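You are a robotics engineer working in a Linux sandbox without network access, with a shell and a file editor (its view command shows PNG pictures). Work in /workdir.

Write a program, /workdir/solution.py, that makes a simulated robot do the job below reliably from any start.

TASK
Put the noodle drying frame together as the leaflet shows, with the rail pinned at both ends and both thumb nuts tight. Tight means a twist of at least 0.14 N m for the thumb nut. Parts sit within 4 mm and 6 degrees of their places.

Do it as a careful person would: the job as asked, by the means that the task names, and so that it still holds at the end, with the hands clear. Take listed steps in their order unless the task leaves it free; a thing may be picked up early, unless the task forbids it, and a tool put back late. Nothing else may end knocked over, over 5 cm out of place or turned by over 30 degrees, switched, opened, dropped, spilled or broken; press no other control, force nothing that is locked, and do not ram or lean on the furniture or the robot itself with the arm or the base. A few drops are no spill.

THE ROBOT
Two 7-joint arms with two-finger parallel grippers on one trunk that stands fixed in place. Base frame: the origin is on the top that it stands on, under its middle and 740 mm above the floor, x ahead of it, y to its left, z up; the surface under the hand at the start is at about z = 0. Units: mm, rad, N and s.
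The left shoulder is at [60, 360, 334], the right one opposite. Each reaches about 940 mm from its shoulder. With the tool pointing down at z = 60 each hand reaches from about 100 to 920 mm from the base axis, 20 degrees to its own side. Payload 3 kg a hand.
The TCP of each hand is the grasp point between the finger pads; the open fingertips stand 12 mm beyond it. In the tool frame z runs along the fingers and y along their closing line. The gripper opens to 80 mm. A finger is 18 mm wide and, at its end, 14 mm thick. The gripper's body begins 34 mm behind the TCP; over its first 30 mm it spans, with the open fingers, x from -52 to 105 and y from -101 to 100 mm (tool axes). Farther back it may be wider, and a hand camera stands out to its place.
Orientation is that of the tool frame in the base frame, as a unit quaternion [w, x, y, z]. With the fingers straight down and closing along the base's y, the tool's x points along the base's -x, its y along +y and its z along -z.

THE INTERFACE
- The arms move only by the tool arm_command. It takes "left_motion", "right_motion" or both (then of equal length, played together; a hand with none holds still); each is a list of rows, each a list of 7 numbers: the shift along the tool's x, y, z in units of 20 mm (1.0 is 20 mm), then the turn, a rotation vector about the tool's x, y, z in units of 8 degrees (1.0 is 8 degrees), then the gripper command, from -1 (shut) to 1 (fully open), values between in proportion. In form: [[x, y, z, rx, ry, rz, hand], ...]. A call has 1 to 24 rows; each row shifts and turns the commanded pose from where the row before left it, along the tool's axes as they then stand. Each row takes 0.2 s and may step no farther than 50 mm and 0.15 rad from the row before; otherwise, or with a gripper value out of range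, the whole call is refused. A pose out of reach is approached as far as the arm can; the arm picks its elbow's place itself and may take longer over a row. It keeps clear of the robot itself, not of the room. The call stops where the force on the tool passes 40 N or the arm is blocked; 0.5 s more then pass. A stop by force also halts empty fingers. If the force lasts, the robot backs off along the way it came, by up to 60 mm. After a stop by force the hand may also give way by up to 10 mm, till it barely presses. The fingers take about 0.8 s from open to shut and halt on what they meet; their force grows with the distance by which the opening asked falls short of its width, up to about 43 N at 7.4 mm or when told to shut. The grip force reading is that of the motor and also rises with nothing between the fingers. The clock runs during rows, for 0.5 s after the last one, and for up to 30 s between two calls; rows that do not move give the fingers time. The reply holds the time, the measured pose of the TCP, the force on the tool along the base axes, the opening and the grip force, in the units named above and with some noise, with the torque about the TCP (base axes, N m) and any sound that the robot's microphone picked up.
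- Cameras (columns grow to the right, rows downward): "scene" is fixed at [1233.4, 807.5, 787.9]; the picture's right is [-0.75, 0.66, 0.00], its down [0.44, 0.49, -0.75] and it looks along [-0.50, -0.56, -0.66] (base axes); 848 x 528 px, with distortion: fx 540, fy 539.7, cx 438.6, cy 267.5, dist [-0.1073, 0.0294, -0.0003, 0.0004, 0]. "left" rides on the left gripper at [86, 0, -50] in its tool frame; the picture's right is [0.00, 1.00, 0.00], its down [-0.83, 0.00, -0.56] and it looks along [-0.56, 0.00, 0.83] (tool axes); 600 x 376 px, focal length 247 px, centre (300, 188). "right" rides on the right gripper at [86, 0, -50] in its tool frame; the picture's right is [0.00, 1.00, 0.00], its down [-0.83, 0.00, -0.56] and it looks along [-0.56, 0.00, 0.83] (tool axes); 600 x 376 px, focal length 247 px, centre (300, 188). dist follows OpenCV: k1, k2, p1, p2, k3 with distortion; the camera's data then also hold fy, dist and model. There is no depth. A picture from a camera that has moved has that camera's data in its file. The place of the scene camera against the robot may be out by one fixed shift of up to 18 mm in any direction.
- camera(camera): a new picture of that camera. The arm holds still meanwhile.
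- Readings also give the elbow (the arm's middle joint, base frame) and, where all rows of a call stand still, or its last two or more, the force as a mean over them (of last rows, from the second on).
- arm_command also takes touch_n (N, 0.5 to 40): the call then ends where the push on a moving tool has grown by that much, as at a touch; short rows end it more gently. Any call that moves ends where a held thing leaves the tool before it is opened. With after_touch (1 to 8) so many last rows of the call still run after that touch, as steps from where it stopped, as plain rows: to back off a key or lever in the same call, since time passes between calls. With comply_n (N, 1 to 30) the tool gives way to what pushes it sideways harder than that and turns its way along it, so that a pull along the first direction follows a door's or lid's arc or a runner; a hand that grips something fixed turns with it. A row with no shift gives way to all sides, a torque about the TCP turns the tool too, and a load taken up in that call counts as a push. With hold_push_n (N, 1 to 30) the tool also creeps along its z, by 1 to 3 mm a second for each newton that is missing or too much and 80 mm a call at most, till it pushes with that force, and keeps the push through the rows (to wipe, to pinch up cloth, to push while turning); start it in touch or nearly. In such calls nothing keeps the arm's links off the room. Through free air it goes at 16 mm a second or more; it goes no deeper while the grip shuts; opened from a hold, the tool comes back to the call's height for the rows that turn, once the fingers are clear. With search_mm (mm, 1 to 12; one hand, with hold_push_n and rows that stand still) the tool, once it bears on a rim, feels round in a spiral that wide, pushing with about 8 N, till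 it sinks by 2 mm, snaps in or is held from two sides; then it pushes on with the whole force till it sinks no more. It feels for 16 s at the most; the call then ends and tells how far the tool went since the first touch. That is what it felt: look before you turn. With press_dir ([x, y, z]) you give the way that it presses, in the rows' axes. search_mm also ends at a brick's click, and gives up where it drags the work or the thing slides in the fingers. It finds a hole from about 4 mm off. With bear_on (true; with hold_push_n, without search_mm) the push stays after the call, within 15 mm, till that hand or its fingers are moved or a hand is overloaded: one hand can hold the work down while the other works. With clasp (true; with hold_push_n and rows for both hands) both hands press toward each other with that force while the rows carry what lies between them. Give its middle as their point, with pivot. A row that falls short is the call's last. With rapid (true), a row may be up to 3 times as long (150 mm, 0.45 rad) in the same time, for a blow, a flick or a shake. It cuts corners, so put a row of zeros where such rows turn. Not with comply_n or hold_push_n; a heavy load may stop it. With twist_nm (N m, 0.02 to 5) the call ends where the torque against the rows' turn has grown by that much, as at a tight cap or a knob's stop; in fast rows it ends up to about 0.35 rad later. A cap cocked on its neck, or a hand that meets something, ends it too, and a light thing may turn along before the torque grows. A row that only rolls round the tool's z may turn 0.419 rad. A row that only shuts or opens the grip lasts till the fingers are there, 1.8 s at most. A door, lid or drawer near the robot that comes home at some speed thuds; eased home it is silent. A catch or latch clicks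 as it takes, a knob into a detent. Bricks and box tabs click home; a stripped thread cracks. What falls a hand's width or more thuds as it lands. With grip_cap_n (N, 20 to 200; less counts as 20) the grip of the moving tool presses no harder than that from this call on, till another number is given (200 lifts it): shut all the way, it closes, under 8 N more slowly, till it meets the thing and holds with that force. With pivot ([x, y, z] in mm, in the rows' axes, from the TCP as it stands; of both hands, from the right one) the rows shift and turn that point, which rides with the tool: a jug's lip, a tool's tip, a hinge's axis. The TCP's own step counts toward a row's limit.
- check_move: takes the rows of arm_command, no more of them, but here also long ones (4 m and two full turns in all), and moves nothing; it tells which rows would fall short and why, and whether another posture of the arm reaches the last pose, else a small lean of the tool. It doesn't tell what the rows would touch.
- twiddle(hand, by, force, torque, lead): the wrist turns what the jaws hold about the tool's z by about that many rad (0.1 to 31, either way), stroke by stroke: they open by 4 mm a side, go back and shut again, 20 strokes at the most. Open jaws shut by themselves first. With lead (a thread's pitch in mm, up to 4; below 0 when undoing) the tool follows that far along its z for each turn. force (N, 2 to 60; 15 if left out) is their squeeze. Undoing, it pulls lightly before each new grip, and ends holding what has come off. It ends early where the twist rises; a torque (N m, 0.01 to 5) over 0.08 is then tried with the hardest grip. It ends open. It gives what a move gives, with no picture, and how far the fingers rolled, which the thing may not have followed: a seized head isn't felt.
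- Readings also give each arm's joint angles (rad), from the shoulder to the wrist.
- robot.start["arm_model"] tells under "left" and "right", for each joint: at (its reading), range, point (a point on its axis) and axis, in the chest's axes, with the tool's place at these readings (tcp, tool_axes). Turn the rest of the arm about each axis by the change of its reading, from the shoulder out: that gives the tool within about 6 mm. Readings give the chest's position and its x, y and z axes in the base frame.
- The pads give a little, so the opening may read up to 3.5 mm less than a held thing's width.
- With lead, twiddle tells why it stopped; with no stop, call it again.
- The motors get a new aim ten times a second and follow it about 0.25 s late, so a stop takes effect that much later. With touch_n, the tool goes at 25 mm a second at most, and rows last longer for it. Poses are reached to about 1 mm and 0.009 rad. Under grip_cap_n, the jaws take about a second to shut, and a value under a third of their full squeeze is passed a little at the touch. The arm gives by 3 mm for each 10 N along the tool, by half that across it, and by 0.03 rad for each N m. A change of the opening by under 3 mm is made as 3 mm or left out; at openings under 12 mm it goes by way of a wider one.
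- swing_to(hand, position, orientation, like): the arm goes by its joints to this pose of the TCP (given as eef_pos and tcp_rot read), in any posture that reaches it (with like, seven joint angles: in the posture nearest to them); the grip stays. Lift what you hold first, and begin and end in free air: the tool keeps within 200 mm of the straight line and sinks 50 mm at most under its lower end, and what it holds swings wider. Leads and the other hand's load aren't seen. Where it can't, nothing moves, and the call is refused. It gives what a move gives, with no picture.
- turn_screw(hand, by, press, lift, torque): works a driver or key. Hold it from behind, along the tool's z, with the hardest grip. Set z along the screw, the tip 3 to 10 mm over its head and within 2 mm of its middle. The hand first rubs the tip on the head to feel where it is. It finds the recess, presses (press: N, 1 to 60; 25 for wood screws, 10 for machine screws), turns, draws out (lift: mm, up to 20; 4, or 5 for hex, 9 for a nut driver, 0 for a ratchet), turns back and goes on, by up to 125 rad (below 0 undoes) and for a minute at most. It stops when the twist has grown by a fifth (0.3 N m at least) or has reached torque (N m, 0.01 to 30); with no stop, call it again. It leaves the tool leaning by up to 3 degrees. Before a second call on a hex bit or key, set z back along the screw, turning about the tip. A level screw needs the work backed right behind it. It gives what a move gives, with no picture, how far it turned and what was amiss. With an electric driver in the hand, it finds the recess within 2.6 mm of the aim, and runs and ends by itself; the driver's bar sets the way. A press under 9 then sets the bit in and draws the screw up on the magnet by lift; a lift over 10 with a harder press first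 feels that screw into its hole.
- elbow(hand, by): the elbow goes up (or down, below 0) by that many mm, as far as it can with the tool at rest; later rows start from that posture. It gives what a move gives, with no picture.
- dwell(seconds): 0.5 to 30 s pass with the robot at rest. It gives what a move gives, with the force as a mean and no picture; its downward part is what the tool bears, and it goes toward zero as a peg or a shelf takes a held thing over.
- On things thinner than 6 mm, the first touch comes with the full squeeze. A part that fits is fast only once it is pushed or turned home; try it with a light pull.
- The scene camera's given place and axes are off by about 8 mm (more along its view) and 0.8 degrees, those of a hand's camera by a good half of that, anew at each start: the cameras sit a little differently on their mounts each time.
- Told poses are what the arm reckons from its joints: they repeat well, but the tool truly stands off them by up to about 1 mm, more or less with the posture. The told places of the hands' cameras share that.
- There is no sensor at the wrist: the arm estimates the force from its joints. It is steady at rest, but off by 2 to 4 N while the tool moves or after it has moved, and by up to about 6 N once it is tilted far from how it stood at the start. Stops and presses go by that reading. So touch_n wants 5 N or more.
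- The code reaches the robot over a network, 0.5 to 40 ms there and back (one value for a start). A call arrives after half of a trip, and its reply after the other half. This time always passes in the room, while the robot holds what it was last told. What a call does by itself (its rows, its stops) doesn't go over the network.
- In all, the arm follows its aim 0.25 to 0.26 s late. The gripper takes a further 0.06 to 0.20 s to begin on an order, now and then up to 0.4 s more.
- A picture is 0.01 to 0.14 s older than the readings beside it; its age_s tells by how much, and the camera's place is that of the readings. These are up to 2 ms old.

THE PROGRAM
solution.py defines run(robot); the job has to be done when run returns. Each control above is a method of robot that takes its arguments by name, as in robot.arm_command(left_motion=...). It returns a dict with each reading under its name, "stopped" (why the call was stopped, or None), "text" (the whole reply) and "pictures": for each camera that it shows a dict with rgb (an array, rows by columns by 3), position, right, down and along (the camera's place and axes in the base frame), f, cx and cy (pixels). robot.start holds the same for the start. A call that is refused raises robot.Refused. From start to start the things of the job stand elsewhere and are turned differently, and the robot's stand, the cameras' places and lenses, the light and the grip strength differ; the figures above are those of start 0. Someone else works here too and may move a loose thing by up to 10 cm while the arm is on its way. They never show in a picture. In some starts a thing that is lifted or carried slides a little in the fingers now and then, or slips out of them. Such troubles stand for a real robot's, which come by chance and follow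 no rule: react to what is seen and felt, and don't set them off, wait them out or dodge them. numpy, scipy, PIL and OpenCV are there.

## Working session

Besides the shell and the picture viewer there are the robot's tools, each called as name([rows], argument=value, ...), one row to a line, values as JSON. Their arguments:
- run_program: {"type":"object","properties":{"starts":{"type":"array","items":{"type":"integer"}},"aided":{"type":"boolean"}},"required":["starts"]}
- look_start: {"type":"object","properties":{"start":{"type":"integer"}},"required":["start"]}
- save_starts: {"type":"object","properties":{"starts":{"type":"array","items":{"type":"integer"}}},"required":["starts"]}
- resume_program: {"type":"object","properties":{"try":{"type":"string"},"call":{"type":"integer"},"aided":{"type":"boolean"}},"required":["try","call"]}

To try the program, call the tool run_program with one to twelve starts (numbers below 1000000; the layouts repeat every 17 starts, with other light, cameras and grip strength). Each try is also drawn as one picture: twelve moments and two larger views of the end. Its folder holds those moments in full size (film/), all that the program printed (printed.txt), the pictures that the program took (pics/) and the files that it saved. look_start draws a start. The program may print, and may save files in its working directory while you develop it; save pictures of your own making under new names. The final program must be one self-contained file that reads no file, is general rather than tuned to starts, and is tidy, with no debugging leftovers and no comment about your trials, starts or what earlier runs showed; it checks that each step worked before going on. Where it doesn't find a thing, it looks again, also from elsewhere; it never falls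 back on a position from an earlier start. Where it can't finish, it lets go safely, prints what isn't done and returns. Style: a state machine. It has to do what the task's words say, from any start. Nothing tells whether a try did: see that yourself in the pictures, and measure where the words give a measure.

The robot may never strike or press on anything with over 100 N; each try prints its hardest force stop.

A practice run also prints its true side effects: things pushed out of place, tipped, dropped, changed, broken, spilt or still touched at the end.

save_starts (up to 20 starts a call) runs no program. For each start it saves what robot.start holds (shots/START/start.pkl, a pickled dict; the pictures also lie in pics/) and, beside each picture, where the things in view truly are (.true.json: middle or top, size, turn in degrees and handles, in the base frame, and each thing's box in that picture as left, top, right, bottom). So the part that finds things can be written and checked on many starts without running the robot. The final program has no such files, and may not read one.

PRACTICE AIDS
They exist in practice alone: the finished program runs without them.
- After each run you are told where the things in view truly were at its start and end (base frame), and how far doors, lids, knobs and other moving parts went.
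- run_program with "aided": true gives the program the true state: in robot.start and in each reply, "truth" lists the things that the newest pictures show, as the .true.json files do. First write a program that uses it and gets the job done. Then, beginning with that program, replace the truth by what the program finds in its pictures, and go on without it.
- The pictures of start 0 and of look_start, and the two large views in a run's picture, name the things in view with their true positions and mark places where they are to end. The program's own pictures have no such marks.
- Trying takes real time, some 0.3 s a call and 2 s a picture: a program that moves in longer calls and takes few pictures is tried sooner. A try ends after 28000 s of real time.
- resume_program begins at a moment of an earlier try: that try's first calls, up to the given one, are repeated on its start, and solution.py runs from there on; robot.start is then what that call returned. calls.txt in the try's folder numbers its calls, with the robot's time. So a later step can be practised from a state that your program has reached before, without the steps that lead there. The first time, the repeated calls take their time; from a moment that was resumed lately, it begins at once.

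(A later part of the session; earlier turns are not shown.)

```bash
cd /workdir && ls && wc -l src/*
```

```text
ba.pkl
build.py
dev.py
e1.py
e2.py
e3.py
e_.py
ed.py
geo.py
go.sh
harness.py
lg.sh
lib0.py
lint.py
ll.sh
m.py
mont.py
nutviews.pkl
off.py
pics
rp.py
rp_new.py
rq.sh
runs
shots
sm.sh
solution.py
src
start0
sur.py
sv.py
t1.py
t10.py
t11.py
t12.py
t13.py
t14.py
t15.py
t16.py
t17.py
t18.py
t2.py
t2_.py
t3.py
t3_.py
t4.py
t5.py
t6.py
t7.py
t8.py
t9.py
t_.py
t_near.py
t_plan.py
t_x.py
v
x1.py
x2.py
x3.py
x4.py
x5.py
x6.py
xj.py
   179 src/a_geometry.py
   271 src/b_shapes.py
   230 src/c_fitting.py
   310 src/d_finding.py
   241 src/e_arm.py
   118 src/f_hands.py
   283 src/g_cell.py
   452 src/h_picking.py
   511 src/i_joining.py
   148 src/j_job.py
  2743 total
```

```bash
cd /workdir && cat src/h_picking.py
```

```text
# ----------------------------------------------------------------------------
# Choosing a grip and picking a part up
# ----------------------------------------------------------------------------

def handling(**values):
    return SimpleNamespace(**values)


def any_way_round(step):
    return [turn(Z, angle) for angle in range(0, 360, step)]


def grips(stations, tilts, rise=0.0):
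    return [(station, tilt, rise) for station in stations for tilt in tilts]


END_FOR_END = any_way_round(180)
ROUND = {"pin": 18.0, "nut": 24.8, "rod": 12.0}     # widths
PIN_HEAD = [(8.5, -60, 0), (9.5, -52, 0), (8.5, -67, 0)]
TILTS = (0, -20, 20, -40)
SHOVES = (75.0, 40.0)                               # how far a part that is hemmed in is pushed

# centre and axis: where and along what the part is gripped; bite: how far the fingertips reach
# below the centre; slack: opening over its width; grips: how far from the centre, with what tilt
# and how much higher, the best first; moving: grips that are good enough to move it elsewhere;
# seated: grips for a part that is in the frame; rests: the ways in which it may be put down.
# A rail or an arm that lies on the wrong face is stood on end, to be taken by its other faces,
# and a nut that lies upside down is tipped on to its rim.
HANDLING = {
    "upright": handling(centre=(0, 0, 55), axis=Z, bite=6, slack=(14, 8, 4), symmetry=END_FOR_END,
                        grips=grips([0], (20, 15, 10, 0)), moving=grips((0, 40, -40, 90), TILTS), seated=[],
                        rests=RESTS["upright"]),
    "rail": handling(centre=(0, 0, 0), axis=X, bite=7.5, slack=(14, 8, 4),
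                     symmetry=END_FOR_END + [turn(X, 180), turn(Y, 180)],
                     grips=grips([12 - RAIL_END], (25, 20, 15)) + grips([7], (-65, -72), RAIL_END - 18),
                     moving=grips((0, 60, 120), TILTS) + grips((0, 60, 120), (0, -20), 8) + [(-120, 20, 0)],
                     seated=[(-RAIL_END - 5, 25, 0), (RAIL_END + 5, -45, 0), (-25, 0, 0), (RAIL_END + 5, -78, 0)],
                     rests=[RESTS["rail"][0], shift(0, 0, RAIL_END) @ turn(Y, 90), RESTS["rail"][1]]),
    "arm": handling(centre=(0, 0, 11), axis=Y, bite=8, slack=(14, 8, 4), symmetry=END_FOR_END,
                    grips=grips([0], (0, -12, 12, -24, 24)) + [(4, -75, 0), (-4, 75, 0), (4, -66, 0)],
                    moving=grips((47, 77, -77), TILTS) + grips((47, 77), [0], 8), seated=grips([0], (0, -12, 12), 2),
                    rests=[pose(), shift(0, 0, 108) @ turn(X, 90) @ shift(0, 0, -11), *RESTS["arm"][1:]]),
    "pin": handling(centre=(0, 0, 10), axis=Z, bite=6, slack=(14, 8, 4), symmetry=any_way_round(5),
                    grips=PIN_HEAD + [(-5, 20, 0), (-5, 10, 0), (-10, 20, 0), (-13, 25, 0)],
                    moving=PIN_HEAD + grips((0, -5), TILTS), seated=PIN_HEAD, rests=RESTS["pin"]),
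    "nut": handling(centre=(0, 0, 8), axis=Z, bite=4, slack=(14, 8, 4), symmetry=any_way_round(15),
                    grips=grips([0], (0, -15, 25)) + [(3, -30, 0)],
                    moving=grips([0], (0, -15, -25)) + [(0, 25, -1.5), (3, -35, 0), (4, -45, 0), (3, -50, -1),
                                                        (3, -40, 2), (3, -45, 4), (3, -40, 5)],
                    seated=[(0, 0, 0)],
                    rests=RESTS["nut"][:2] + [shift(0, 0, 14) @ turn(Y, 105) @ shift(0, 0, -8), RESTS["nut"][2]]),
    "rod": handling(centre=(0, 0, 0), axis=X, bite=4.5, slack=(12, 5), symmetry=END_FOR_END,
                    grips=grips((0, 30, 60), (0, -15, 15, -30)), moving=grips((0, 70, 130, -130), TILTS),
                    seated=grips((0, 40), (0, -15)), rests=RESTS["rod"][1:2]),
}


def fingertip_depth(tilt):
    """How far the lowest corner of the fingers stands under the TCP."""
    return 12 * np.cos(np.radians(tilt)) + 9 * abs(np.sin(np.radians(tilt)))


def held_round(part, local):
    """Whether the fingers are on the round side of a part whose pose is given in the tool's axes."""
    return part.kind in ROUND and abs(local[1, :3] @ HANDLING[part.kind].axis) < 0.7


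def width_of(part, local):
    if held_round(part, local):
        return ROUND[part.kind]
    return float(np.ptp(corners(part.shape.hull.moved(local))[..., 1]))


def between_pads(part, local):
    """A held part's pose once the pads have squared and centred it."""
    if held_round(part, local):
        axis = local[:3, :3] @ HANDLING[part.kind].axis
        square = aligned(axis, axis * (1, 0, 1))
    else:
        across = local[:3, np.abs(local[1, :3]).argmax()]
        square = aligned(across, Y * np.sign(across[1]))
    local = square @ local
    return shift(0, -carry(local, part.shape.middle())[1], 0) @ local


def grip_groups(part, choices):
    """Groups of equivalent tool poses on a resting part, each with its cost.
    A pin or a nut that lies on its side can also be taken by its ends."""
    h, T = HANDLING[part.kind], part.world()
    centre, middle, axis = carry(T, h.centre), carry(T, part.shape.middle()), T[:3, :3] @ h.axis

    def tool(point, yaw, tilt, rise=0.0):
        return shift(*point[:2], max(point[2] - h.bite + rise, 2.5) + fingertip_depth(tilt)) @ tool_turn(yaw, tilt)

    if abs(axis[2]) < 0.7:
        groups = [(way, [heading(way)]) for way in (axis, -axis)]
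        for tilt, yaw, off in itertools.product((*TILTS, -60), heading(axis) + np.array(both(90)), (0, *both(7))):
            if part.kind == "nut" or (part.kind == "pin" and not off):
                yield 3.0 + abs(off) / 4, [tool(middle + off * turn(Z, yaw)[:3, 0], yaw, tilt)]
    else:
        yaws = heading(T[:3, np.abs(T[2, :3]).argmin()]) + np.arange(0, 360, 10)
        groups = [(None, yaws)] if part.kind in ROUND else [(None, [yaw]) for yaw in yaws[::9]]
    for (k, (station, tilt, rise)), (way, yaws) in itertools.product(enumerate(choices), groups):
        yield 0.3 * min(k, 8), [tool(centre + station * (turn(Z, yaw)[:3, 0] if way is None else way), yaw, tilt, rise)
                                for yaw in yaws]


def best_route(arm, routes, opening, obstacles, near=None, tries=14):
    """Of the routes of the tool, the one that the arm follows best: cost, index, first posture."""
    routes = np.array(routes)
    bulk = arm.hand_bulk(opening).moved(routes)
    gaps = bulk.gaps(obstacles, 8)
    costs = np.where(gaps.min((1, 2)) > 0.8, (8 - gaps[..., :len(arm.palm)].min((1, 2))) / 8, np.inf)
    usable = np.flatnonzero(np.isfinite(costs))
    if not len(usable):
        return np.inf, None, None
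    strain, joints = arm.postures(routes[usable], obstacles, near, tries)
    best = np.argmin(strain + costs[usable])
    return strain[best] + costs[usable[best]], usable[best], joints[best, 0]


def tool_routes(part, grip, paths):
    """The tool's routes that take a part so gripped along one of the paths, any way round."""
    routes = [[T @ S @ grip for T in path] for path in paths for S in HANDLING[part.kind].symmetry]
    return [route + [route[-1] @ shift(0, 0, -RETREAT)] for route in routes]


def covered(place, part):
    """Whether another part lies on a loose one."""
    others = Boxes.joined([p.shape.solid.moved(p.local) for p in place.loose() if p is not part and p.kind != "block"])
    lifted = np.array([shift(0, 0, rise) @ part.local for rise in (10, 20, 30)])
    return part.parent is None and part.shape.solid.moved(lifted).gaps(others).min() < -3


def pick_options(place, part, choices, narrowly=False):
    """Yields the ways in which a hand can take a resting part, if need be with little room to spare."""
    obstacles = place.obstacles(ignoring=[part])
    own = part.shape.hull.moved(part.world())
    for cost, tools in [] if covered(place, part) else grip_groups(part, choices):
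        local = inverse(tools[0]) @ part.world()
        width, span = width_of(part, between_pads(part, local)), width_of(part, local)
        pad = Boxes.spanning((both(9), (width / 2 - 7, width / 2 + 7), (-6, 12)))
        routes = [[shift(0, 0, rise) @ tool for rise in (HOVER + 10, 25, 12, 0)] for tool in tools]
        for hand in place.hands.values():
            arm = hand.slim_arm if narrowly else hand.arm
            if hand.arm.palm.moved(tools[0]).gaps(own).min() < 0.5 or pad.moved(tools[0]).gaps(own).min() > -3:
                continue
            for k, slack in enumerate(HANDLING[part.kind].slack):
                strain, best, joints = best_route(arm, routes, span + slack, obstacles, hand.joints)
                if np.isfinite(strain):
                    yield SimpleNamespace(cost=cost + strain + k, hand=hand, part=part, width=width, joints=joints,
                                          opening=span + slack, grip=inverse(part.world()) @ tools[best], rest=None)
                    break


def can_be_gripped(place, part):
    return any(pick_options(place, part, HANDLING[part.kind].moving))


def best_option(place, options, paths):
    """Of the ways to take a part, the best from which the hand can go on along one of the paths."""
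    best = None
    for option in sorted(options, key=lambda o: o.cost):
        if best is None or option.cost < best.cost:
            routes = tool_routes(option.part, option.grip, paths)
            obstacles = place.obstacles([option.part])
            cost = option.cost + best_route(option.hand.arm, routes, option.width + 5, obstacles)[0]
            if np.isfinite(cost) and (best is None or cost < best.cost):
                best = SimpleNamespace(**{**vars(option), "cost": cost})
    return best


def plan_pick(place, part, paths):
    return best_option(place, pick_options(place, part, HANDLING[part.kind].grips), paths)


IN_HAND = (0.5, 0.3, 0.5, 0.25, 0.3, 0.25)      # leeway of a held part, in the tool's axes
SLID = (3, 0.4, 3, 0.4, 4, 0.4)                 # the same once it has slid


@contextlib.contextmanager
def kept_lengthwise(part):
    """Keeps a rod from being slid along by fits to close views, which show its ends badly."""
    before = part.local
    yield
    if part.kind == "rod":
        part.local = part.local @ shift((inverse(part.local) @ before)[0, 3], 0, 0)


def approach(place, plan):
    """Takes the open hand to over a part, as planned."""
    hand = plan.hand
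    place.park(place.other(hand))
    hand.open()
    place.travel(hand, plan.joints, shift(0, 0, HOVER + 10) @ plan.part.world() @ plan.grip)


def rule_out(place, plan):
    """Keeps the same grip on a loose part from being tried again."""
    if plan.part.parent is None:
        place.felt = Boxes.joined([place.felt, fingers(plan.opening).grown(-3).moved(plan.part.local @ plan.grip)])


def descend(place, plan):
    """Lowers the fingers round the part."""
    hand, tool = plan.hand, plan.part.world() @ plan.grip
    hand.opening = plan.opening
    hand.glide(shift(0, 0, HOVER) @ tool, rest=3)
    if hand.glide(shift(0, 0, 18) @ tool, tool, step=5, rest=1, touch_n=15):
        hand.glide(shift(0, 0, HOVER) @ tool, step=12)
        rule_out(place, plan)
        raise Trouble(f"the hand met something over the {plan.part.kind}")


def take_hold(place, plan):
    hand = plan.hand
    descend(place, plan)
    hand.set_fingers(0)
    if abs(hand.gap - plan.width + 1.5) > 3.5:
        if hand.gap > 3:
            rule_out(place, plan)
        hand.set_fingers(plan.opening)
        raise Trouble(f"the fingers missed the {plan.part.kind}")
    hand.held_width = plan.width


def pick_up(place, plan):
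    """Takes a part as planned, after a close look at it, and lifts it."""
    hand, part = plan.hand, plan.part
    approach(place, plan)
    views = [place.picture(hand.name), place.picture("scene")]
    if slid_along(views, part, place.parts, 100):
        raise Trouble(f"the {part.kind} does not lie where it was thought to")
    with kept_lengthwise(part):
        search(views[:1], part, place.parts, (4, 4, 0, 0, 0, 0))
        fit(views[:1], [part], {part: (1.5, 1.5, 0.7, 0.1, 0.1, 2)}, place.parts)
    if place.check_loose(views, part.local[:3, 3]):
        raise Trouble("something has been moved")
    take_hold(place, plan)
    place.felt = Boxes()
    part.attach(hand.name, between_pads(part, inverse(hand.pose) @ part.local))
    hand.load = part
    hand.glide(shift(0, 0, 10) @ hand.aim, shift(0, 0, HOVER + 10) @ hand.aim, step=15)


def onlookers(views, hand):
    """The leeway of the places that views are taken from, other than from this hand."""
    return {view.tools.get(view.mount.parent, view.mount): (1, 1, 1, *[0.15 if view.mount.parent else 0.08] * 3)
            for view in views if not (hand and view.mount is hand.mount)}


def check_grip(place, hand, views):
    """Finds how the held part sits in the fingers, also where it has slid; tells whether it could.
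    A nut that is seen along its axis shows too little for that."""
    part = hand.load
    if part.kind == "nut" and angle_between(hand.mount.local[:3, 3] - part.local[:3, 3], part.local[:3, 2]) < 17:
        return False
    first = fit(views, [part], {part: IN_HAND, **onlookers(views, hand)}, place.parts)
    if first.share(part) < 0.85:
        slid = Part(part.kind, part.anchor, hand.name)
        others = [p for p in place.parts if p is not part]
        with kept_lengthwise(slid):
            search(views, slid, others, (14, 0, 14, 0, 20, 0))
        second = fit(views, [slid], {slid: SLID, **onlookers(views, hand)}, others)
        if second.amount(slid) > 1.15 * first.amount(part) + 2:
            print('SLID',six(part.local),six(slid.local),first.share(part),second.share(slid),file=LOG)
            part.attach(hand.name, slid.local)
            return not second.under(0.45, slid)
    print('  grip',part.kind,round(first.share(part),2),round(first.amount(part)),file=LOG)
    return not first.under(0.45, part)


def let_go(hand, slack):
    """Opens the fingers a little and draws the hand back."""
    hand.load = None
    hand.set_fingers(hand.held_width + slack)
    hand.glide(hand.aim @ shift(0, 0, -15), hand.aim @ shift(0, 0, -RETREAT), step=12)


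def bring(place, hand, paths):
    """Carries the held part to the start of the best path; tells which one that is and
    relabels the part so that it follows the path as it stands."""
    part = hand.load
    symmetry = HANDLING[part.kind].symmetry
    routes, obstacles = tool_routes(part, inverse(part.local), paths), place.obstacles_for(hand)
    for give in (0, 1.5):
        cost, best, joints = best_route(hand.arm, routes, hand.gap + 5, obstacles.grown(-give), hand.joints, 40)
        if np.isfinite(cost):
            part.attach(hand.name, part.local @ inverse(symmetry[best % len(symmetry)]))
            place.travel(hand, joints, routes[best][0])
            return best // len(symmetry)
    raise NoRoom(f"the {part.kind} cannot be brought to its place as it is held")


def set_down_path(rest):
    return [shift(0, 0, rise) @ rest for rise in (HOVER, 20, 1.5)]


def spare_rests(place, part, rest):
    """Poses in which a part would rest that way on bare table, with room round it
    and away from the table's edges, the handiest first."""
    turns = []
    for T in (turn(Z, yaw) @ rest for yaw in range(0, 360, 45)):
        if all(apart(T @ S, other)[1] > 10 for S in HANDLING[part.kind].symmetry for other in turns):
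            turns.append(T)
    clear = 4 * cv2.distanceTransform(place.bare_table.astype(np.uint8), cv2.DIST_L2, 3)
    rests = np.array([shift(spot) @ T for spot in ground(REACH, 4)[::9, ::9][clear[::9, ::9] > 20] for T in turns])
    points = np.vstack([corners(part.shape.hull).reshape(-1, 3), part.shape.inner_points()[:60]])
    outlines = points @ rests[:, :2, :3].transpose(0, 2, 1) + rests[:, None, :2, 3]
    bare = sample(clear, (outlines - np.array(REACH)[:, 0]) / 4).min(1)
    inside = np.minimum(outlines - place.table_top[:, 0], place.table_top[:, 1] - outlines).min((1, 2))
    others = [p.shape.hull.moved(p.local) for p in place.parts if p is not part and p.parent is None]
    room = part.shape.hull.moved(rests).gaps(Boxes.joined(others + [place.site()]), 100).min(1)
    stretch = np.min([np.linalg.norm(rests[:, :2, 3] - h.arm.points[0, :2], axis=1) for h in place.hands.values()], 0)
    distance = np.linalg.norm(rests[:, :2, 3] - part.world(place.tools())[:2, 3], axis=1)
    costs = distance / 4 + 2 * np.maximum(np.abs(stretch - 570) - 110, 0) - 2 * room - 3 * np.minimum(inside, 170)
    cramped, chosen = (room < 35) | (bare < 30) | (inside < 60), []
    for k in np.lexsort((costs, cramped)):
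        if (room[k] > 15 and bare[k] > 20 and inside[k] > 30 and len(chosen) < 60
                and all(length(rests[k] - T) > 80 or length((rests[k] - T)[:3, :3]) > 0.1 for T in chosen)):
            chosen.append(rests[k])
    return chosen


def relays(place, part):
    """Yields, for each way in which a part may rest, the plans that put it down so on a spare spot."""
    choices = HANDLING[part.kind].moving
    options = list(pick_options(place, part, choices)) or list(pick_options(place, part, choices, narrowly=True))

    def plans(rests):
        misses = 0
        for rest in rests:
            plan = best_option(place, options, [set_down_path(rest)])
            if plan:
                plan.rest = rest
                yield plan
            misses = 0 if plan else misses + 1
            if misses > 30:
                return

    for way in HANDLING[part.kind].rests if options else []:
        yield plans(spare_rests(place, part, way))


def plan_relay(place, part, paths, future=None, limit=np.inf):
    """A way to move a part to a spot from which it can be taken along one of the paths
    for less than the limit, once things stand as they do in the future workplace."""
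    future = copy.copy(future or place)
    others = [p for p in future.parts if p is not part]
    for plans in relays(place, part):
        good = []
        for plan in plans:
            future.parts = others + [Part(part.kind, plan.rest)]
            onward = plan_pick(future, future.parts[-1], paths)
            if onward and onward.cost < limit:
                plan.cost += onward.cost
                good.append(plan)
                if len(good) == 4:
                    break
        if good:
            return min(good, key=lambda plan: plan.cost)
    return None


def plan_move(place, parts):
    """A way to move one of the parts that have not been moved yet to a spot with room round it."""
    return next((plan for part in parts if part not in place.moved
                 for plans in relays(place, part) for plan in plans), None)


def shoves(place, part):
    """Yields the ways in which shut fingers can push a loose part some way over the table."""
    hull, middle = part.shape.hull.moved(part.local), carry(part.local, part.shape.middle())
    others = Boxes.joined([p.shape.hull.moved(p.world()) for p in place.parts if p is not part])
    small = part.kind in ("pin", "nut")
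    yaws = heading(part.local[:3, np.abs(part.local[2, :3]).argmin()]) + np.arange(0, 360, 30 if small else 90)
    for yaw, distance in itertools.product(yaws, SHOVES):
        way = turn(Z, yaw)[:3, 0]
        strokes = np.array([shift(s * way) for s in np.linspace(0, distance, 6)])
        gaps, end = hull.moved(strokes).gaps(others, 3).min(1), (middle + distance * way)[:2]
        if gaps.min() < gaps[0] - 3 or min(*(end - place.table_top[:, 0]), *(place.table_top[:, 1] - end)) < 80:
            continue
        rear, routes = middle + ((corners(hull) - middle) @ way).min() * way, []
        for tilt, aside in itertools.product((*TILTS, -55), range(0, 360, 90)):
            spot = rear - (24 if aside % 180 else 15) * way
            tool = shift(*spot[:2], 2.5 + fingertip_depth(tilt)) @ tool_turn(yaw + aside, tilt)
            route = np.array([shift(0, 0, HOVER + 25) @ tool, shift(0, 0, 25) @ tool, *(strokes @ tool)])
            if Boxes.joined([fingers(0), palm("left")]).moved(route[:3]).gaps(hull).min() > 2:
                routes.append(route)
        for hand in place.hands.values() if routes else ():
            cost, best, joints = best_route(hand.arm, routes, 0, place.obstacles([part]), hand.joints)
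            if np.isfinite(cost):
                yield SimpleNamespace(cost=cost - distance / 50, hand=hand, part=part, joints=joints, grip=None,
                                      route=routes[best], rest=strokes[-1] @ part.local)


def plan_shove(place, parts, close):
    """A way to push one of the parts that no fingers fit round, or one that is close to it, till they do."""
    future, stuck = copy.copy(place), [part for part in parts if not can_be_gripped(place, part)]
    for part in (part for part in stuck + close if stuck and part.kind != "rod"):
        for plan in sorted(shoves(place, part), key=lambda plan: plan.cost):
            pushed = Part(part.kind, plan.rest)
            future.parts = [pushed if p is part else p for p in place.parts]
            if any(can_be_gripped(future, pushed if p is part else p) for p in stuck):
                return plan
    return None


def shove(place, plan):
    """Pushes a part as planned; it then has to be found again."""
    hand = plan.hand
    place.park(place.other(hand))
    hand.open()
    place.travel(hand, plan.joints, plan.route[0])
    if place.check_loose([place.picture(hand.name), place.picture("scene")], plan.part.local[:3, 3]):
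        raise Trouble("something has been moved")
    hand.set_fingers(0)
    hand.glide(*plan.route[1:], step=5, touch_n=15, rest=1)
    back = shift(-8 * unit((plan.rest - plan.part.local)[:3, 3])) @ hand.aim
    hand.glide(back, shift(0, 0, HOVER + 25) @ back, step=12)
    hand.open()
    plan.part.local = plan.rest
    place.forget(plan.part)


def set_down(place, hand, rests):
    """Puts the held part down on the table in one of the poses, and sees whether it stays there."""
    part = hand.load
    rest = rests[bring(place, hand, [set_down_path(T) for T in rests])]
    seen = check_grip(place, hand, [place.picture(hand.name)])
    tool = rest @ inverse(part.local)
    stopped = hand.glide(shift(0, 0, 12) @ tool, shift(0, 0, -1) @ tool, step=4, touch_n=7, rest=1)
    if seen and stopped and hand.pose[2, 3] > tool[2, 3] + 5:
        hand.glide(shift(0, 0, HOVER) @ tool, step=12)
        place.bare_table &= np.linalg.norm(ground(REACH, 4) - rest[:3, 3] * (1, 1, 0), axis=2) > 40
        raise Trouble(f"something is in the way where the {part.kind} was to be put down")
    part.attach(None, rest)
    place.moved.append(part)
    let_go(hand, 12)
    hand.open()
    place.check_loose([place.picture(hand.name), place.picture("scene")], rest[:3, 3])


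def put_aside(place, hand):
    """Puts the held part down wherever there is room for it."""
    place.park(place.other(hand))
    for way in HANDLING[hand.load.kind].rests:
        rests = spare_rests(place, hand.load, way)
        for first in range(0, len(rests), 5):
            with contextlib.suppress(NoRoom):
                return set_down(place, hand, rests[first:first + 5])
    raise Trouble(f"there is no room to put the {hand.load.kind} down")
```

```bash
cd /workdir && cat src/j_job.py && cat src/g_cell.py
```

```text
# ----------------------------------------------------------------------------
# The job as a state machine: each state does one step and returns the next state
# ----------------------------------------------------------------------------

class Job:
    PATIENCE = 8        # troubles in a row after which the job is given up
    STEPS = 400         # and states in all

    def __init__(self, robot):
        self.robot, self.place = robot, Workplace(robot)
        self.slots, self.slot, self.plan = [], None, None
        self.troubles, self.inspected = 0, False

    def run(self, state):
        for _ in range(self.STEPS):
            try:
                print('STATE',state.__name__,file=LOG)
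                state = state()
            except (Trouble, self.robot.Refused) as trouble:
                print(f"Trouble: {trouble}.")
                print('TROUBLE',trouble,file=LOG)
                self.troubles += 1
                state = self.recover if self.troubles <= self.PATIENCE else None
            if not state:
                break
        self.finish()

    def holder(self):
        return next((hand for hand in self.place.hands.values() if hand.load), None)

    def survey(self):
        self.place.survey(self.troubles)
        self.slots, self.troubles = frame_slots(self.place.plank), 0
        return self.choose

    def choose(self):
        """Decides what is to be done next."""
        place, empty = self.place, [slot for slot in self.slots if not slot.part]
        if self.holder():
            return self.join if self.slot in empty and self.troubles < 2 else self.put_aside
        if place.last_seen is not None or any(place.missing(slot.kind) for slot in empty):
            place.seek()
        self.slot = next((slot for slot in self.slots if slot.part and not slot.settled), None)
        if self.slot:
            return self.settle
        if not empty:
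            return None if self.inspected else self.inspect
        self.plan = empty == self.slots and len(place.moved) < 10 and plan_fetching(place)
        if not self.plan:
            self.plan, self.slot = plan_step(place, [slot for slot in empty if slot.kind == empty[0].kind])
        print('PLAN',self.plan.part.kind,self.plan.hand.name,round(self.plan.cost,2),self.plan.part.local[:3,3],self.plan.grip is not None and six(self.plan.grip),self.plan.rest is not None and self.plan.rest[:3,3],'cpu',round(_time.process_time(),1),file=LOG)
        return self.push if self.plan.grip is None else self.pick

    def push(self):
        shove(self.place, self.plan)
        return self.choose

    def pick(self):
        pick_up(self.place, self.plan)
        return self.join if self.slot else self.relay

    def relay(self):
        set_down(self.place, self.holder(), [self.plan.rest])
        return self.choose

    def put_aside(self):
        if self.holder():
            put_aside(self.place, self.holder())
        return self.choose

    def join(self):
        place, hand, slot = self.place, self.holder(), self.slot
        self.inspected = False
        place.park(place.other(hand))
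        check_grip(place, hand, [place.picture(hand.name)])
        if slot.kind == "rail":
            thread_rail(place, hand, slot)
        else:
            lower_into(place, hand, slot)
            leave_in(place, hand, slot, hand.load, ENTRIES[slot.kind].end)
        self.troubles = 0
        return self.choose

    def settle(self):
        """Tightens a nut, which leaves the arm under it askew, or sets another part right."""
        self.inspected = False
        if self.slot.kind == "nut":
            tighten(self.place, self.slot)
            next(slot for slot in self.slots if slot.kind == "arm" and slot.host is self.slot.host).settled = False
        else:
            self.slot.settled = True
            self.slot.corrections += 1
            set_right(self.place, self.slot)
        self.troubles = 0
        return self.choose

    def check_hands(self):
        """Gives up what has slipped out of the fingers, and opens them where they are shut on something else."""
        self.place.read(self.robot.dwell(seconds=1))
        for hand in self.place.hands.values():
            if hand.load and hand.gap < 3:
                self.place.forget(hand.load)
                hand.load = None
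            elif hand.load:
                hand.held_width = min(hand.held_width, hand.gap + 3)
            elif hand.opening == 0 and hand.gap > 3:
                hand.set_fingers(hand.gap + 8)

    def recover(self):
        """Frees the hands after a trouble; then all is looked at afresh."""
        self.check_hands()
        if not self.slots:
            return self.survey
        self.place.unseen = Boxes()
        for hand in self.place.hands.values():
            if not hand.load and not hand.parked:
                self.place.back_off(hand)
        return self.inspect

    def inspect(self):
        """Looks the frame over and marks what has to be set right."""
        inspect_frame(self.place, self.slots)
        for slot in self.slots:
            allowed = ROD_ASTRAY if slot.kind == "rod" and slot.corrections < 2 else ASTRAY
            if slot.part and length(slot.error()) > allowed and HANDLING[slot.kind].seated and slot.corrections < 4:
                print('ASTRAY',slot.kind,slot.error(),file=LOG)
                slot.settled = False
        self.inspected = True
        return self.choose

    def finish(self):
        """Puts down what is still held, clears the hands away and tells how far the job is done."""
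        parking = [functools.partial(self.place.park, hand) for hand in self.place.hands.values()]
        for step in [self.check_hands, self.put_aside, *parking, self.put_aside, *parking]:
            try:
                step()
            except (Trouble, self.robot.Refused) as trouble:
                print(f"Trouble: {trouble}.")
        undone = [slot.kind for slot in self.slots if not (slot.part and slot.settled and length(slot.error()) < 4)]
        if undone or not self.slots:
            print("Not done:", ", ".join(undone) or "all of it")
        else:
            print("The frame is together." if self.inspected else "Not done: the last check of the frame")


def run(robot):
    job = Job(robot)
    job.run(job.survey)
# ----------------------------------------------------------------------------
# The workplace: what stands where, looking at it and moving among it
# ----------------------------------------------------------------------------

KIT = {"block": 1, "upright": 2, "rail": 1, "arm": 2, "rod": 6, "pin": 2, "nut": 2}
REACH = ((-60, 980), (-850, 1000))   # the part of the table that is searched
HOVER = 45.0                         # height over a thing at which the hand stands by
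RETREAT = 40.0                       # how far the hand draws back from a thing
TABLE = Boxes.spanning(((-900, 1600), both(1600), (-200, 0)))
BEHIND = Boxes.spanning(((-900, 120), both(190), (0, 1100)), ((-900, -60), both(1600), (0, 220)))


def slab(height):
    """Stands for all things on the table up to a height, till they are found."""
    return Boxes.spanning(((170, 1600), both(1600), (0, height)))


def bare_table(views, parts=()):
    """Which points of a fine grid over the table are bare but for the parts, and the table's extent."""
    points = ground(REACH, 4)
    bare = np.any([sample(colour_map(view, "table"), view.project(points)) > 0.5 for view in views], axis=0)
    bare = cv2.medianBlur(bare.astype(np.uint8), 3)
    for box in (box for part in parts for box in corners(part.shape.hull.grown(10).moved(part.local))):
        cv2.fillConvexPoly(bare, cv2.convexHull(((box - points[0, 0])[:, :2] / 4).astype(np.int32)), 1)
    _, labels, sizes, _ = cv2.connectedComponentsWithStats(cv2.morphologyEx(bare, cv2.MORPH_OPEN, np.ones((5, 5))))
    if len(sizes) < 2:
        raise Trouble("the table is not in view")
    top = points[labels == 1 + sizes[1:, cv2.CC_STAT_AREA].argmax(), :2]
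    return bare > 0, np.percentile(top, (0.5, 99.5), axis=0).T


def slanted(azimuth, slant):
    """A direction that is slanted from straight down toward an azimuth."""
    return carry(tool_turn(azimuth, slant), Z)


class Workplace:
    def __init__(self, robot):
        self.robot = robot
        self.hands = {name: Hand(robot, name, self.read) for name in HANDS}
        self.scene_camera, self.table_colours = None, {}
        self.parts, self.plank = [], None
        self.moved = []                     # the parts that have been put down elsewhere
        self.last_seen = None               # where a thing was that has gone missing
        self.unseen = slab(270)
        self.felt = Boxes()                 # where the fingers have met something unknown
        self.bare_table = self.table_top = None

    def read(self, reply):
        for hand in self.hands.values():
            hand.read(reply)

    def other(self, hand):
        return next(h for h in self.hands.values() if h is not hand)

    def tools(self):
        return {name: Node(hand.pose) for name, hand in self.hands.items()}

    def loose(self, kind=None):
        return [p for p in self.parts if p.parent is None and p.kind in KIT and kind in (None, p.kind)]

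    def built(self):
        return [p for p in self.parts if isinstance(p.parent, Part)]

    def site(self):
        """The room that the finished frame takes up."""
        return Boxes.spanning((both(RAIL_END), both(108), (0, 236))).moved(self.plank.local)

    def missing(self, kind):
        return KIT[kind] - sum(p.kind == kind for p in self.parts)

    # -- moving about

    def obstacles(self, ignoring=()):
        """Everything that stands still: the table, the back of the robot and what is not held.
        A rod that lies in its notches counts as being in their middle, and may be brushed."""
        standing = [p.shape.hull.moved(p.parent.world() @ p.anchor).grown(-1.5) if p.kind == "rod" and p.parent
                    else p.shape.hull.moved(p.world())
                    for p in self.parts if p not in ignoring and not isinstance(p.parent, str)]
        return Boxes.joined([TABLE, BEHIND, self.unseen, self.felt] + standing)

    def obstacles_for(self, hand):
        other = self.other(hand)
        return Boxes.joined([self.obstacles(), other.bulk().grown(8), other.arm.base])

    def travel(self, hand, joints, target):
        """Takes an arm through free air to a posture; what it holds is kept over the table."""
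        hand.parked = False
        over = self.table_top + (70, -70) if hand.load else None
        for _ in range(8):
            path = hand.arm.path(hand.joints, joints, hand.hand_bulk(), self.obstacles_for(hand), over)
            if path is None:
                break
            if hand.follow(path, target):
                return
        raise NoRoom(f"no clear way for the {hand.name} arm")

    def go_to_best(self, hand, targets, costs, margin=20):
        """Takes the tool to the cheapest of the poses that leave it this much room, and opens empty fingers."""
        targets, obstacles = np.array(targets), self.obstacles_for(hand)
        room = hand.arm.hand_bulk(OPEN, hand.load_bulk()).moved(targets).gaps(obstacles, margin + 15).min(1)
        costs = np.where(room >= margin, np.array(costs) + (margin + 15 - room) / 30, np.inf)
        order = [k for k in np.argsort(costs) if np.isfinite(costs[k])]
        for first in range(0, len(order), 48):
            batch = order[first:first + 48]
            strain, joints = hand.arm.postures(targets[batch, None], obstacles, hand.joints, 8)
            best = np.argmin(strain + costs[batch])
            if np.isfinite(strain[best]):
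                self.travel(hand, joints[best, 0], targets[batch[best]])
                if not hand.load:
                    hand.open()
                return
        raise NoRoom(f"no room for the {hand.name} hand")

    def back_off(self, hand):
        """Draws a hand back or up, whichever gives it more room, if it needs any."""
        targets = np.array([hand.aim, hand.aim @ shift(0, 0, -RETREAT), shift(0, 0, RETREAT) @ hand.aim])
        room = hand.hand_bulk().moved(targets).gaps(self.obstacles_for(hand), 60).min(1)
        hand.glide(targets[room.argmax()], step=12, touch_n=20, rest=1)

    def park(self, hand):
        if not hand.parked:
            targets = [shift(330, hand.side * 720, 380) @ tool_turn(yaw, 0) for yaw in range(0, 360, 45)]
            self.go_to_best(hand, targets, np.zeros(len(targets)))
            hand.parked = True

    # -- looking

    def picture(self, camera):
        picture = self.robot.camera(camera=camera)["pictures"][camera]
        mount, bulk = Node(self.scene_camera), []
        for name, hand in self.hands.items():
            if name == camera:
                hand.pose, mount = camera_pose(picture) @ inverse(hand.told_mount), hand.mount
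            else:
                bulk += [hand.arm.link_bulk(hand.joints).grown(-6), hand.arm.palm.moved(hand.pose), hand.arm.base]
            bulk.append(fingers(hand.gap).grown(1.5).moved(hand.pose))
        view = View(picture, mount, self.tools(), Boxes.joined(bulk))
        colour = table_colour(view)
        if colour is not None:
            self.table_colours[camera] = colour
        view.table_colour = self.table_colours.get(camera, next(iter(self.table_colours.values()), np.zeros(3)))
        return view

    def aim_camera(self, hand, point, directions, distance, cost=lambda tool: 0.0):
        """Has a hand's camera look at a point along one of the directions."""
        targets = [shift(point) @ aligned(-Z, direction) @ turn(Z, roll) @ DOWN @ shift(0, 0, -distance)
                   @ inverse(hand.mount.local) for direction in directions for roll in range(0, 360, 30)]
        self.go_to_best(hand, targets, [cost(tool) for tool in targets])

    def view_of(self, hand, *aim):
        self.aim_camera(hand, *aim)
        return self.picture(hand.name)

    def view_from_above(self, hand, point, distance):
        directions = [-Z] + [slanted(azimuth, slant) for slant in (20, 40) for azimuth in range(0, 360, 45)]
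        return self.view_of(hand, point, directions, distance,
                            lambda tool: angle_between((tool @ hand.mount.local)[:3, 2], -Z) / 10)

    def close_views(self):
        """Pictures from the hands that are at the work."""
        return [self.picture(name) for name, hand in self.hands.items() if not hand.parked]

    def watch(self, hand, points, tools, along, slants=(50, 70), distance=210):
        """Has the other hand look at points, as nearly along a line as it can
        while it keeps clear of these poses of the hand."""
        watcher, middle = self.other(hand), points.mean(0)
        screens = Boxes.joined([hand.bulk()] + [p.shape.solid.moved(p.world()) for p in self.built()])

        def cost(tool):
            eye = (tool @ watcher.mount.local)[:3, 3]
            return 8 * screens.hide(points, eye).mean() + 3 * (1 - abs(unit(eye - middle) @ along))

        self.unseen = Boxes.joined([hand.hand_bulk().moved(tool) for tool in tools])
        with contextlib.suppress(NoRoom):
            self.aim_camera(watcher, middle, [slanted(azimuth, slant) for azimuth in range(0, 360, 20)
                                              for slant in slants], distance, cost)
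        self.unseen = Boxes()

    def overview(self, attempt):
        """Pictures of the whole table from high up, from other places at each attempt."""
        for hand in self.hands.values():
            hand.glide(shift(0, 0, max(0, 380 - hand.pose[2, 3])) @ hand.pose, step=45)
        for hand in self.hands.values():
            self.park(hand)
        views = [self.picture("scene")]
        middle = (bare_table(views)[1][0, 1] - 295) * X + carry(turn(Z, 140 * attempt), 70 * X) * (attempt > 0)
        for hand in self.hands.values():
            self.park(self.other(hand))
            views += [self.view_from_above(hand, middle + hand.side * y * Y, 430) for y in (170, 500)]
        return views

    def views_round(self, point):
        """Three close pictures of a point from each hand, with the hand turned differently."""
        views, directions = [], [slanted(azimuth, 28) for azimuth in range(0, 360, 45)]
        for hand in reversed(self.hands.values()):
            self.park(self.other(hand))
            turns = [hand.pose]
            for _ in range(3):
                views.append(self.view_of(hand, point, directions, 270,
                                          lambda tool: sum(max(0, 80 - apart(tool, t)[1]) for t in turns) / 15))
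                turns.append(hand.pose)
        return views

    def survey(self, attempt):
        """Looks the table over, corrects the cameras and finds the things."""
        self.parts, self.unseen = [], slab(270)
        self.scene_camera = camera_pose(self.robot.start["pictures"]["scene"])
        for hand in self.hands.values():
            hand.mount.local = hand.told_mount
        wide = self.overview(attempt)
        leaflet = find_leaflet(wide)
        planks = [p for view in wide[1:] for p in find("plank", [view], [], REACH, 1, RESTS["plank"], ROUGH)]
        if not (leaflet and planks):
            raise Trouble("the plank and the leaflet are not both in view")
        plank = Part("plank", levelled(max(planks, key=lambda p: p.score).local))
        self.parts, self.unseen = [leaflet], slab(60)
        views = wide + self.views_round(plank.local[:3, 3])
        agreeing = calibrate(views, plank, [leaflet])
        if wide[0] not in agreeing or any(sum(v.mount is h.mount for v in agreeing) < 3 for h in self.hands.values()):
            raise Trouble("the cameras do not agree about the plank")
        fit(views, [leaflet], {leaflet: FLAT}, [plank], (10, 6, 3, 1.5))
        self.parts, self.plank = [leaflet, plank], plank
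        for kind in KIT:
            self.parts += find(kind, wide, self.parts, REACH, KIT[kind], RESTS[kind][:2 if kind == "pin" else 1])
        things = self.parts[1:]
        result = fit(views, things, {**dict.fromkeys(things, FLAT), **camera_leeway(views)}, self.parts)
        print('SURVEY',len(agreeing),shares(result),len(things),file=LOG)
        if result.share(plank) < 0.85:
            raise Trouble("the plank has not stayed where it was")
        self.bare_table, self.table_top = bare_table(wide, [p for p in self.loose() if p.kind != "rod"])
        self.scene_camera, self.unseen = wide[0].mount.local, Boxes()

    def still_there(self, views, part):
        """Whether a loose thing lies where it did; close views follow it if it has crept."""
        close, before = [view for view in views if view.mount.parent], part.local
        if part.kind == "rail" and rolled_over(close, part, self.parts):
            return False
        if colour_fit(close, part, self.parts)[1] < 0.45:
            colour, shown = colour_fit(views, part, self.parts)
            return shown < 0.6 or colour > 0.15
        if merit(views, part, self.parts, (2, 2, 0.3, 0.1, 0.1, 1.5)) > 0.5:
            part.local = before
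            return True
        part.local = before
        search(views, part, self.parts, (7, 7, 0, 0, 0, 3))
        print('LOOSE',part.kind,six(before),six(part.local),file=LOG)
        return merit(views, part, self.parts, FLAT) > CONVINCING

    def check_loose(self, views, near=None):
        """Forgets the loose things that the views show to be gone, and tells which they are."""
        gone = [part for part in self.loose() if (near is None or length((part.local[:3, 3] - near)[:2]) < 330)
                and not self.still_there(views, part)]
        for part in gone:
            print('GONE',part.kind,six(part.local),file=LOG)
            self.forget(part)
        return gone

    def forget(self, part):
        self.last_seen = part.world(self.tools())[:3, 3]
        self.parts.remove(part)

    def seek(self):
        """Looks for the missing things, from over where one was last seen and then from elsewhere."""
        spots = [(750, 170), (600, -170), (600, 500), (600, -500), (350, 500), (350, -500), (750, -100)]
        if self.last_seen is not None:
            x, y, _ = self.last_seen
            spots = [(x, y), (x - 130, y - 130), (x - 130, y + 130)] + spots
        self.unseen = slab(60)
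        for x, y in spots:
            hand, views = self.hands["left" if y > 0 else "right"], []
            for aside in both(60):
                with contextlib.suppress(NoRoom):
                    self.park(self.other(hand))
                    views.append(self.view_from_above(hand, (min(x, 800), y + aside, 0), 330))
            views.append(self.picture("scene"))
            self.check_loose(views)
            for kind in filter(self.missing, KIT):
                self.parts += find(kind, views, self.parts, REACH, self.missing(kind))
            print('SEEK',x,y,[(p.kind,six(p.local).tolist(),round(p.score,2)) for p in self.parts[-2:] if hasattr(p,'score')],list(filter(self.missing, KIT)),file=LOG)
            if not any(self.missing(kind) for kind in KIT if kind != "block"):
                break
        self.unseen, self.last_seen = Boxes(), None
```

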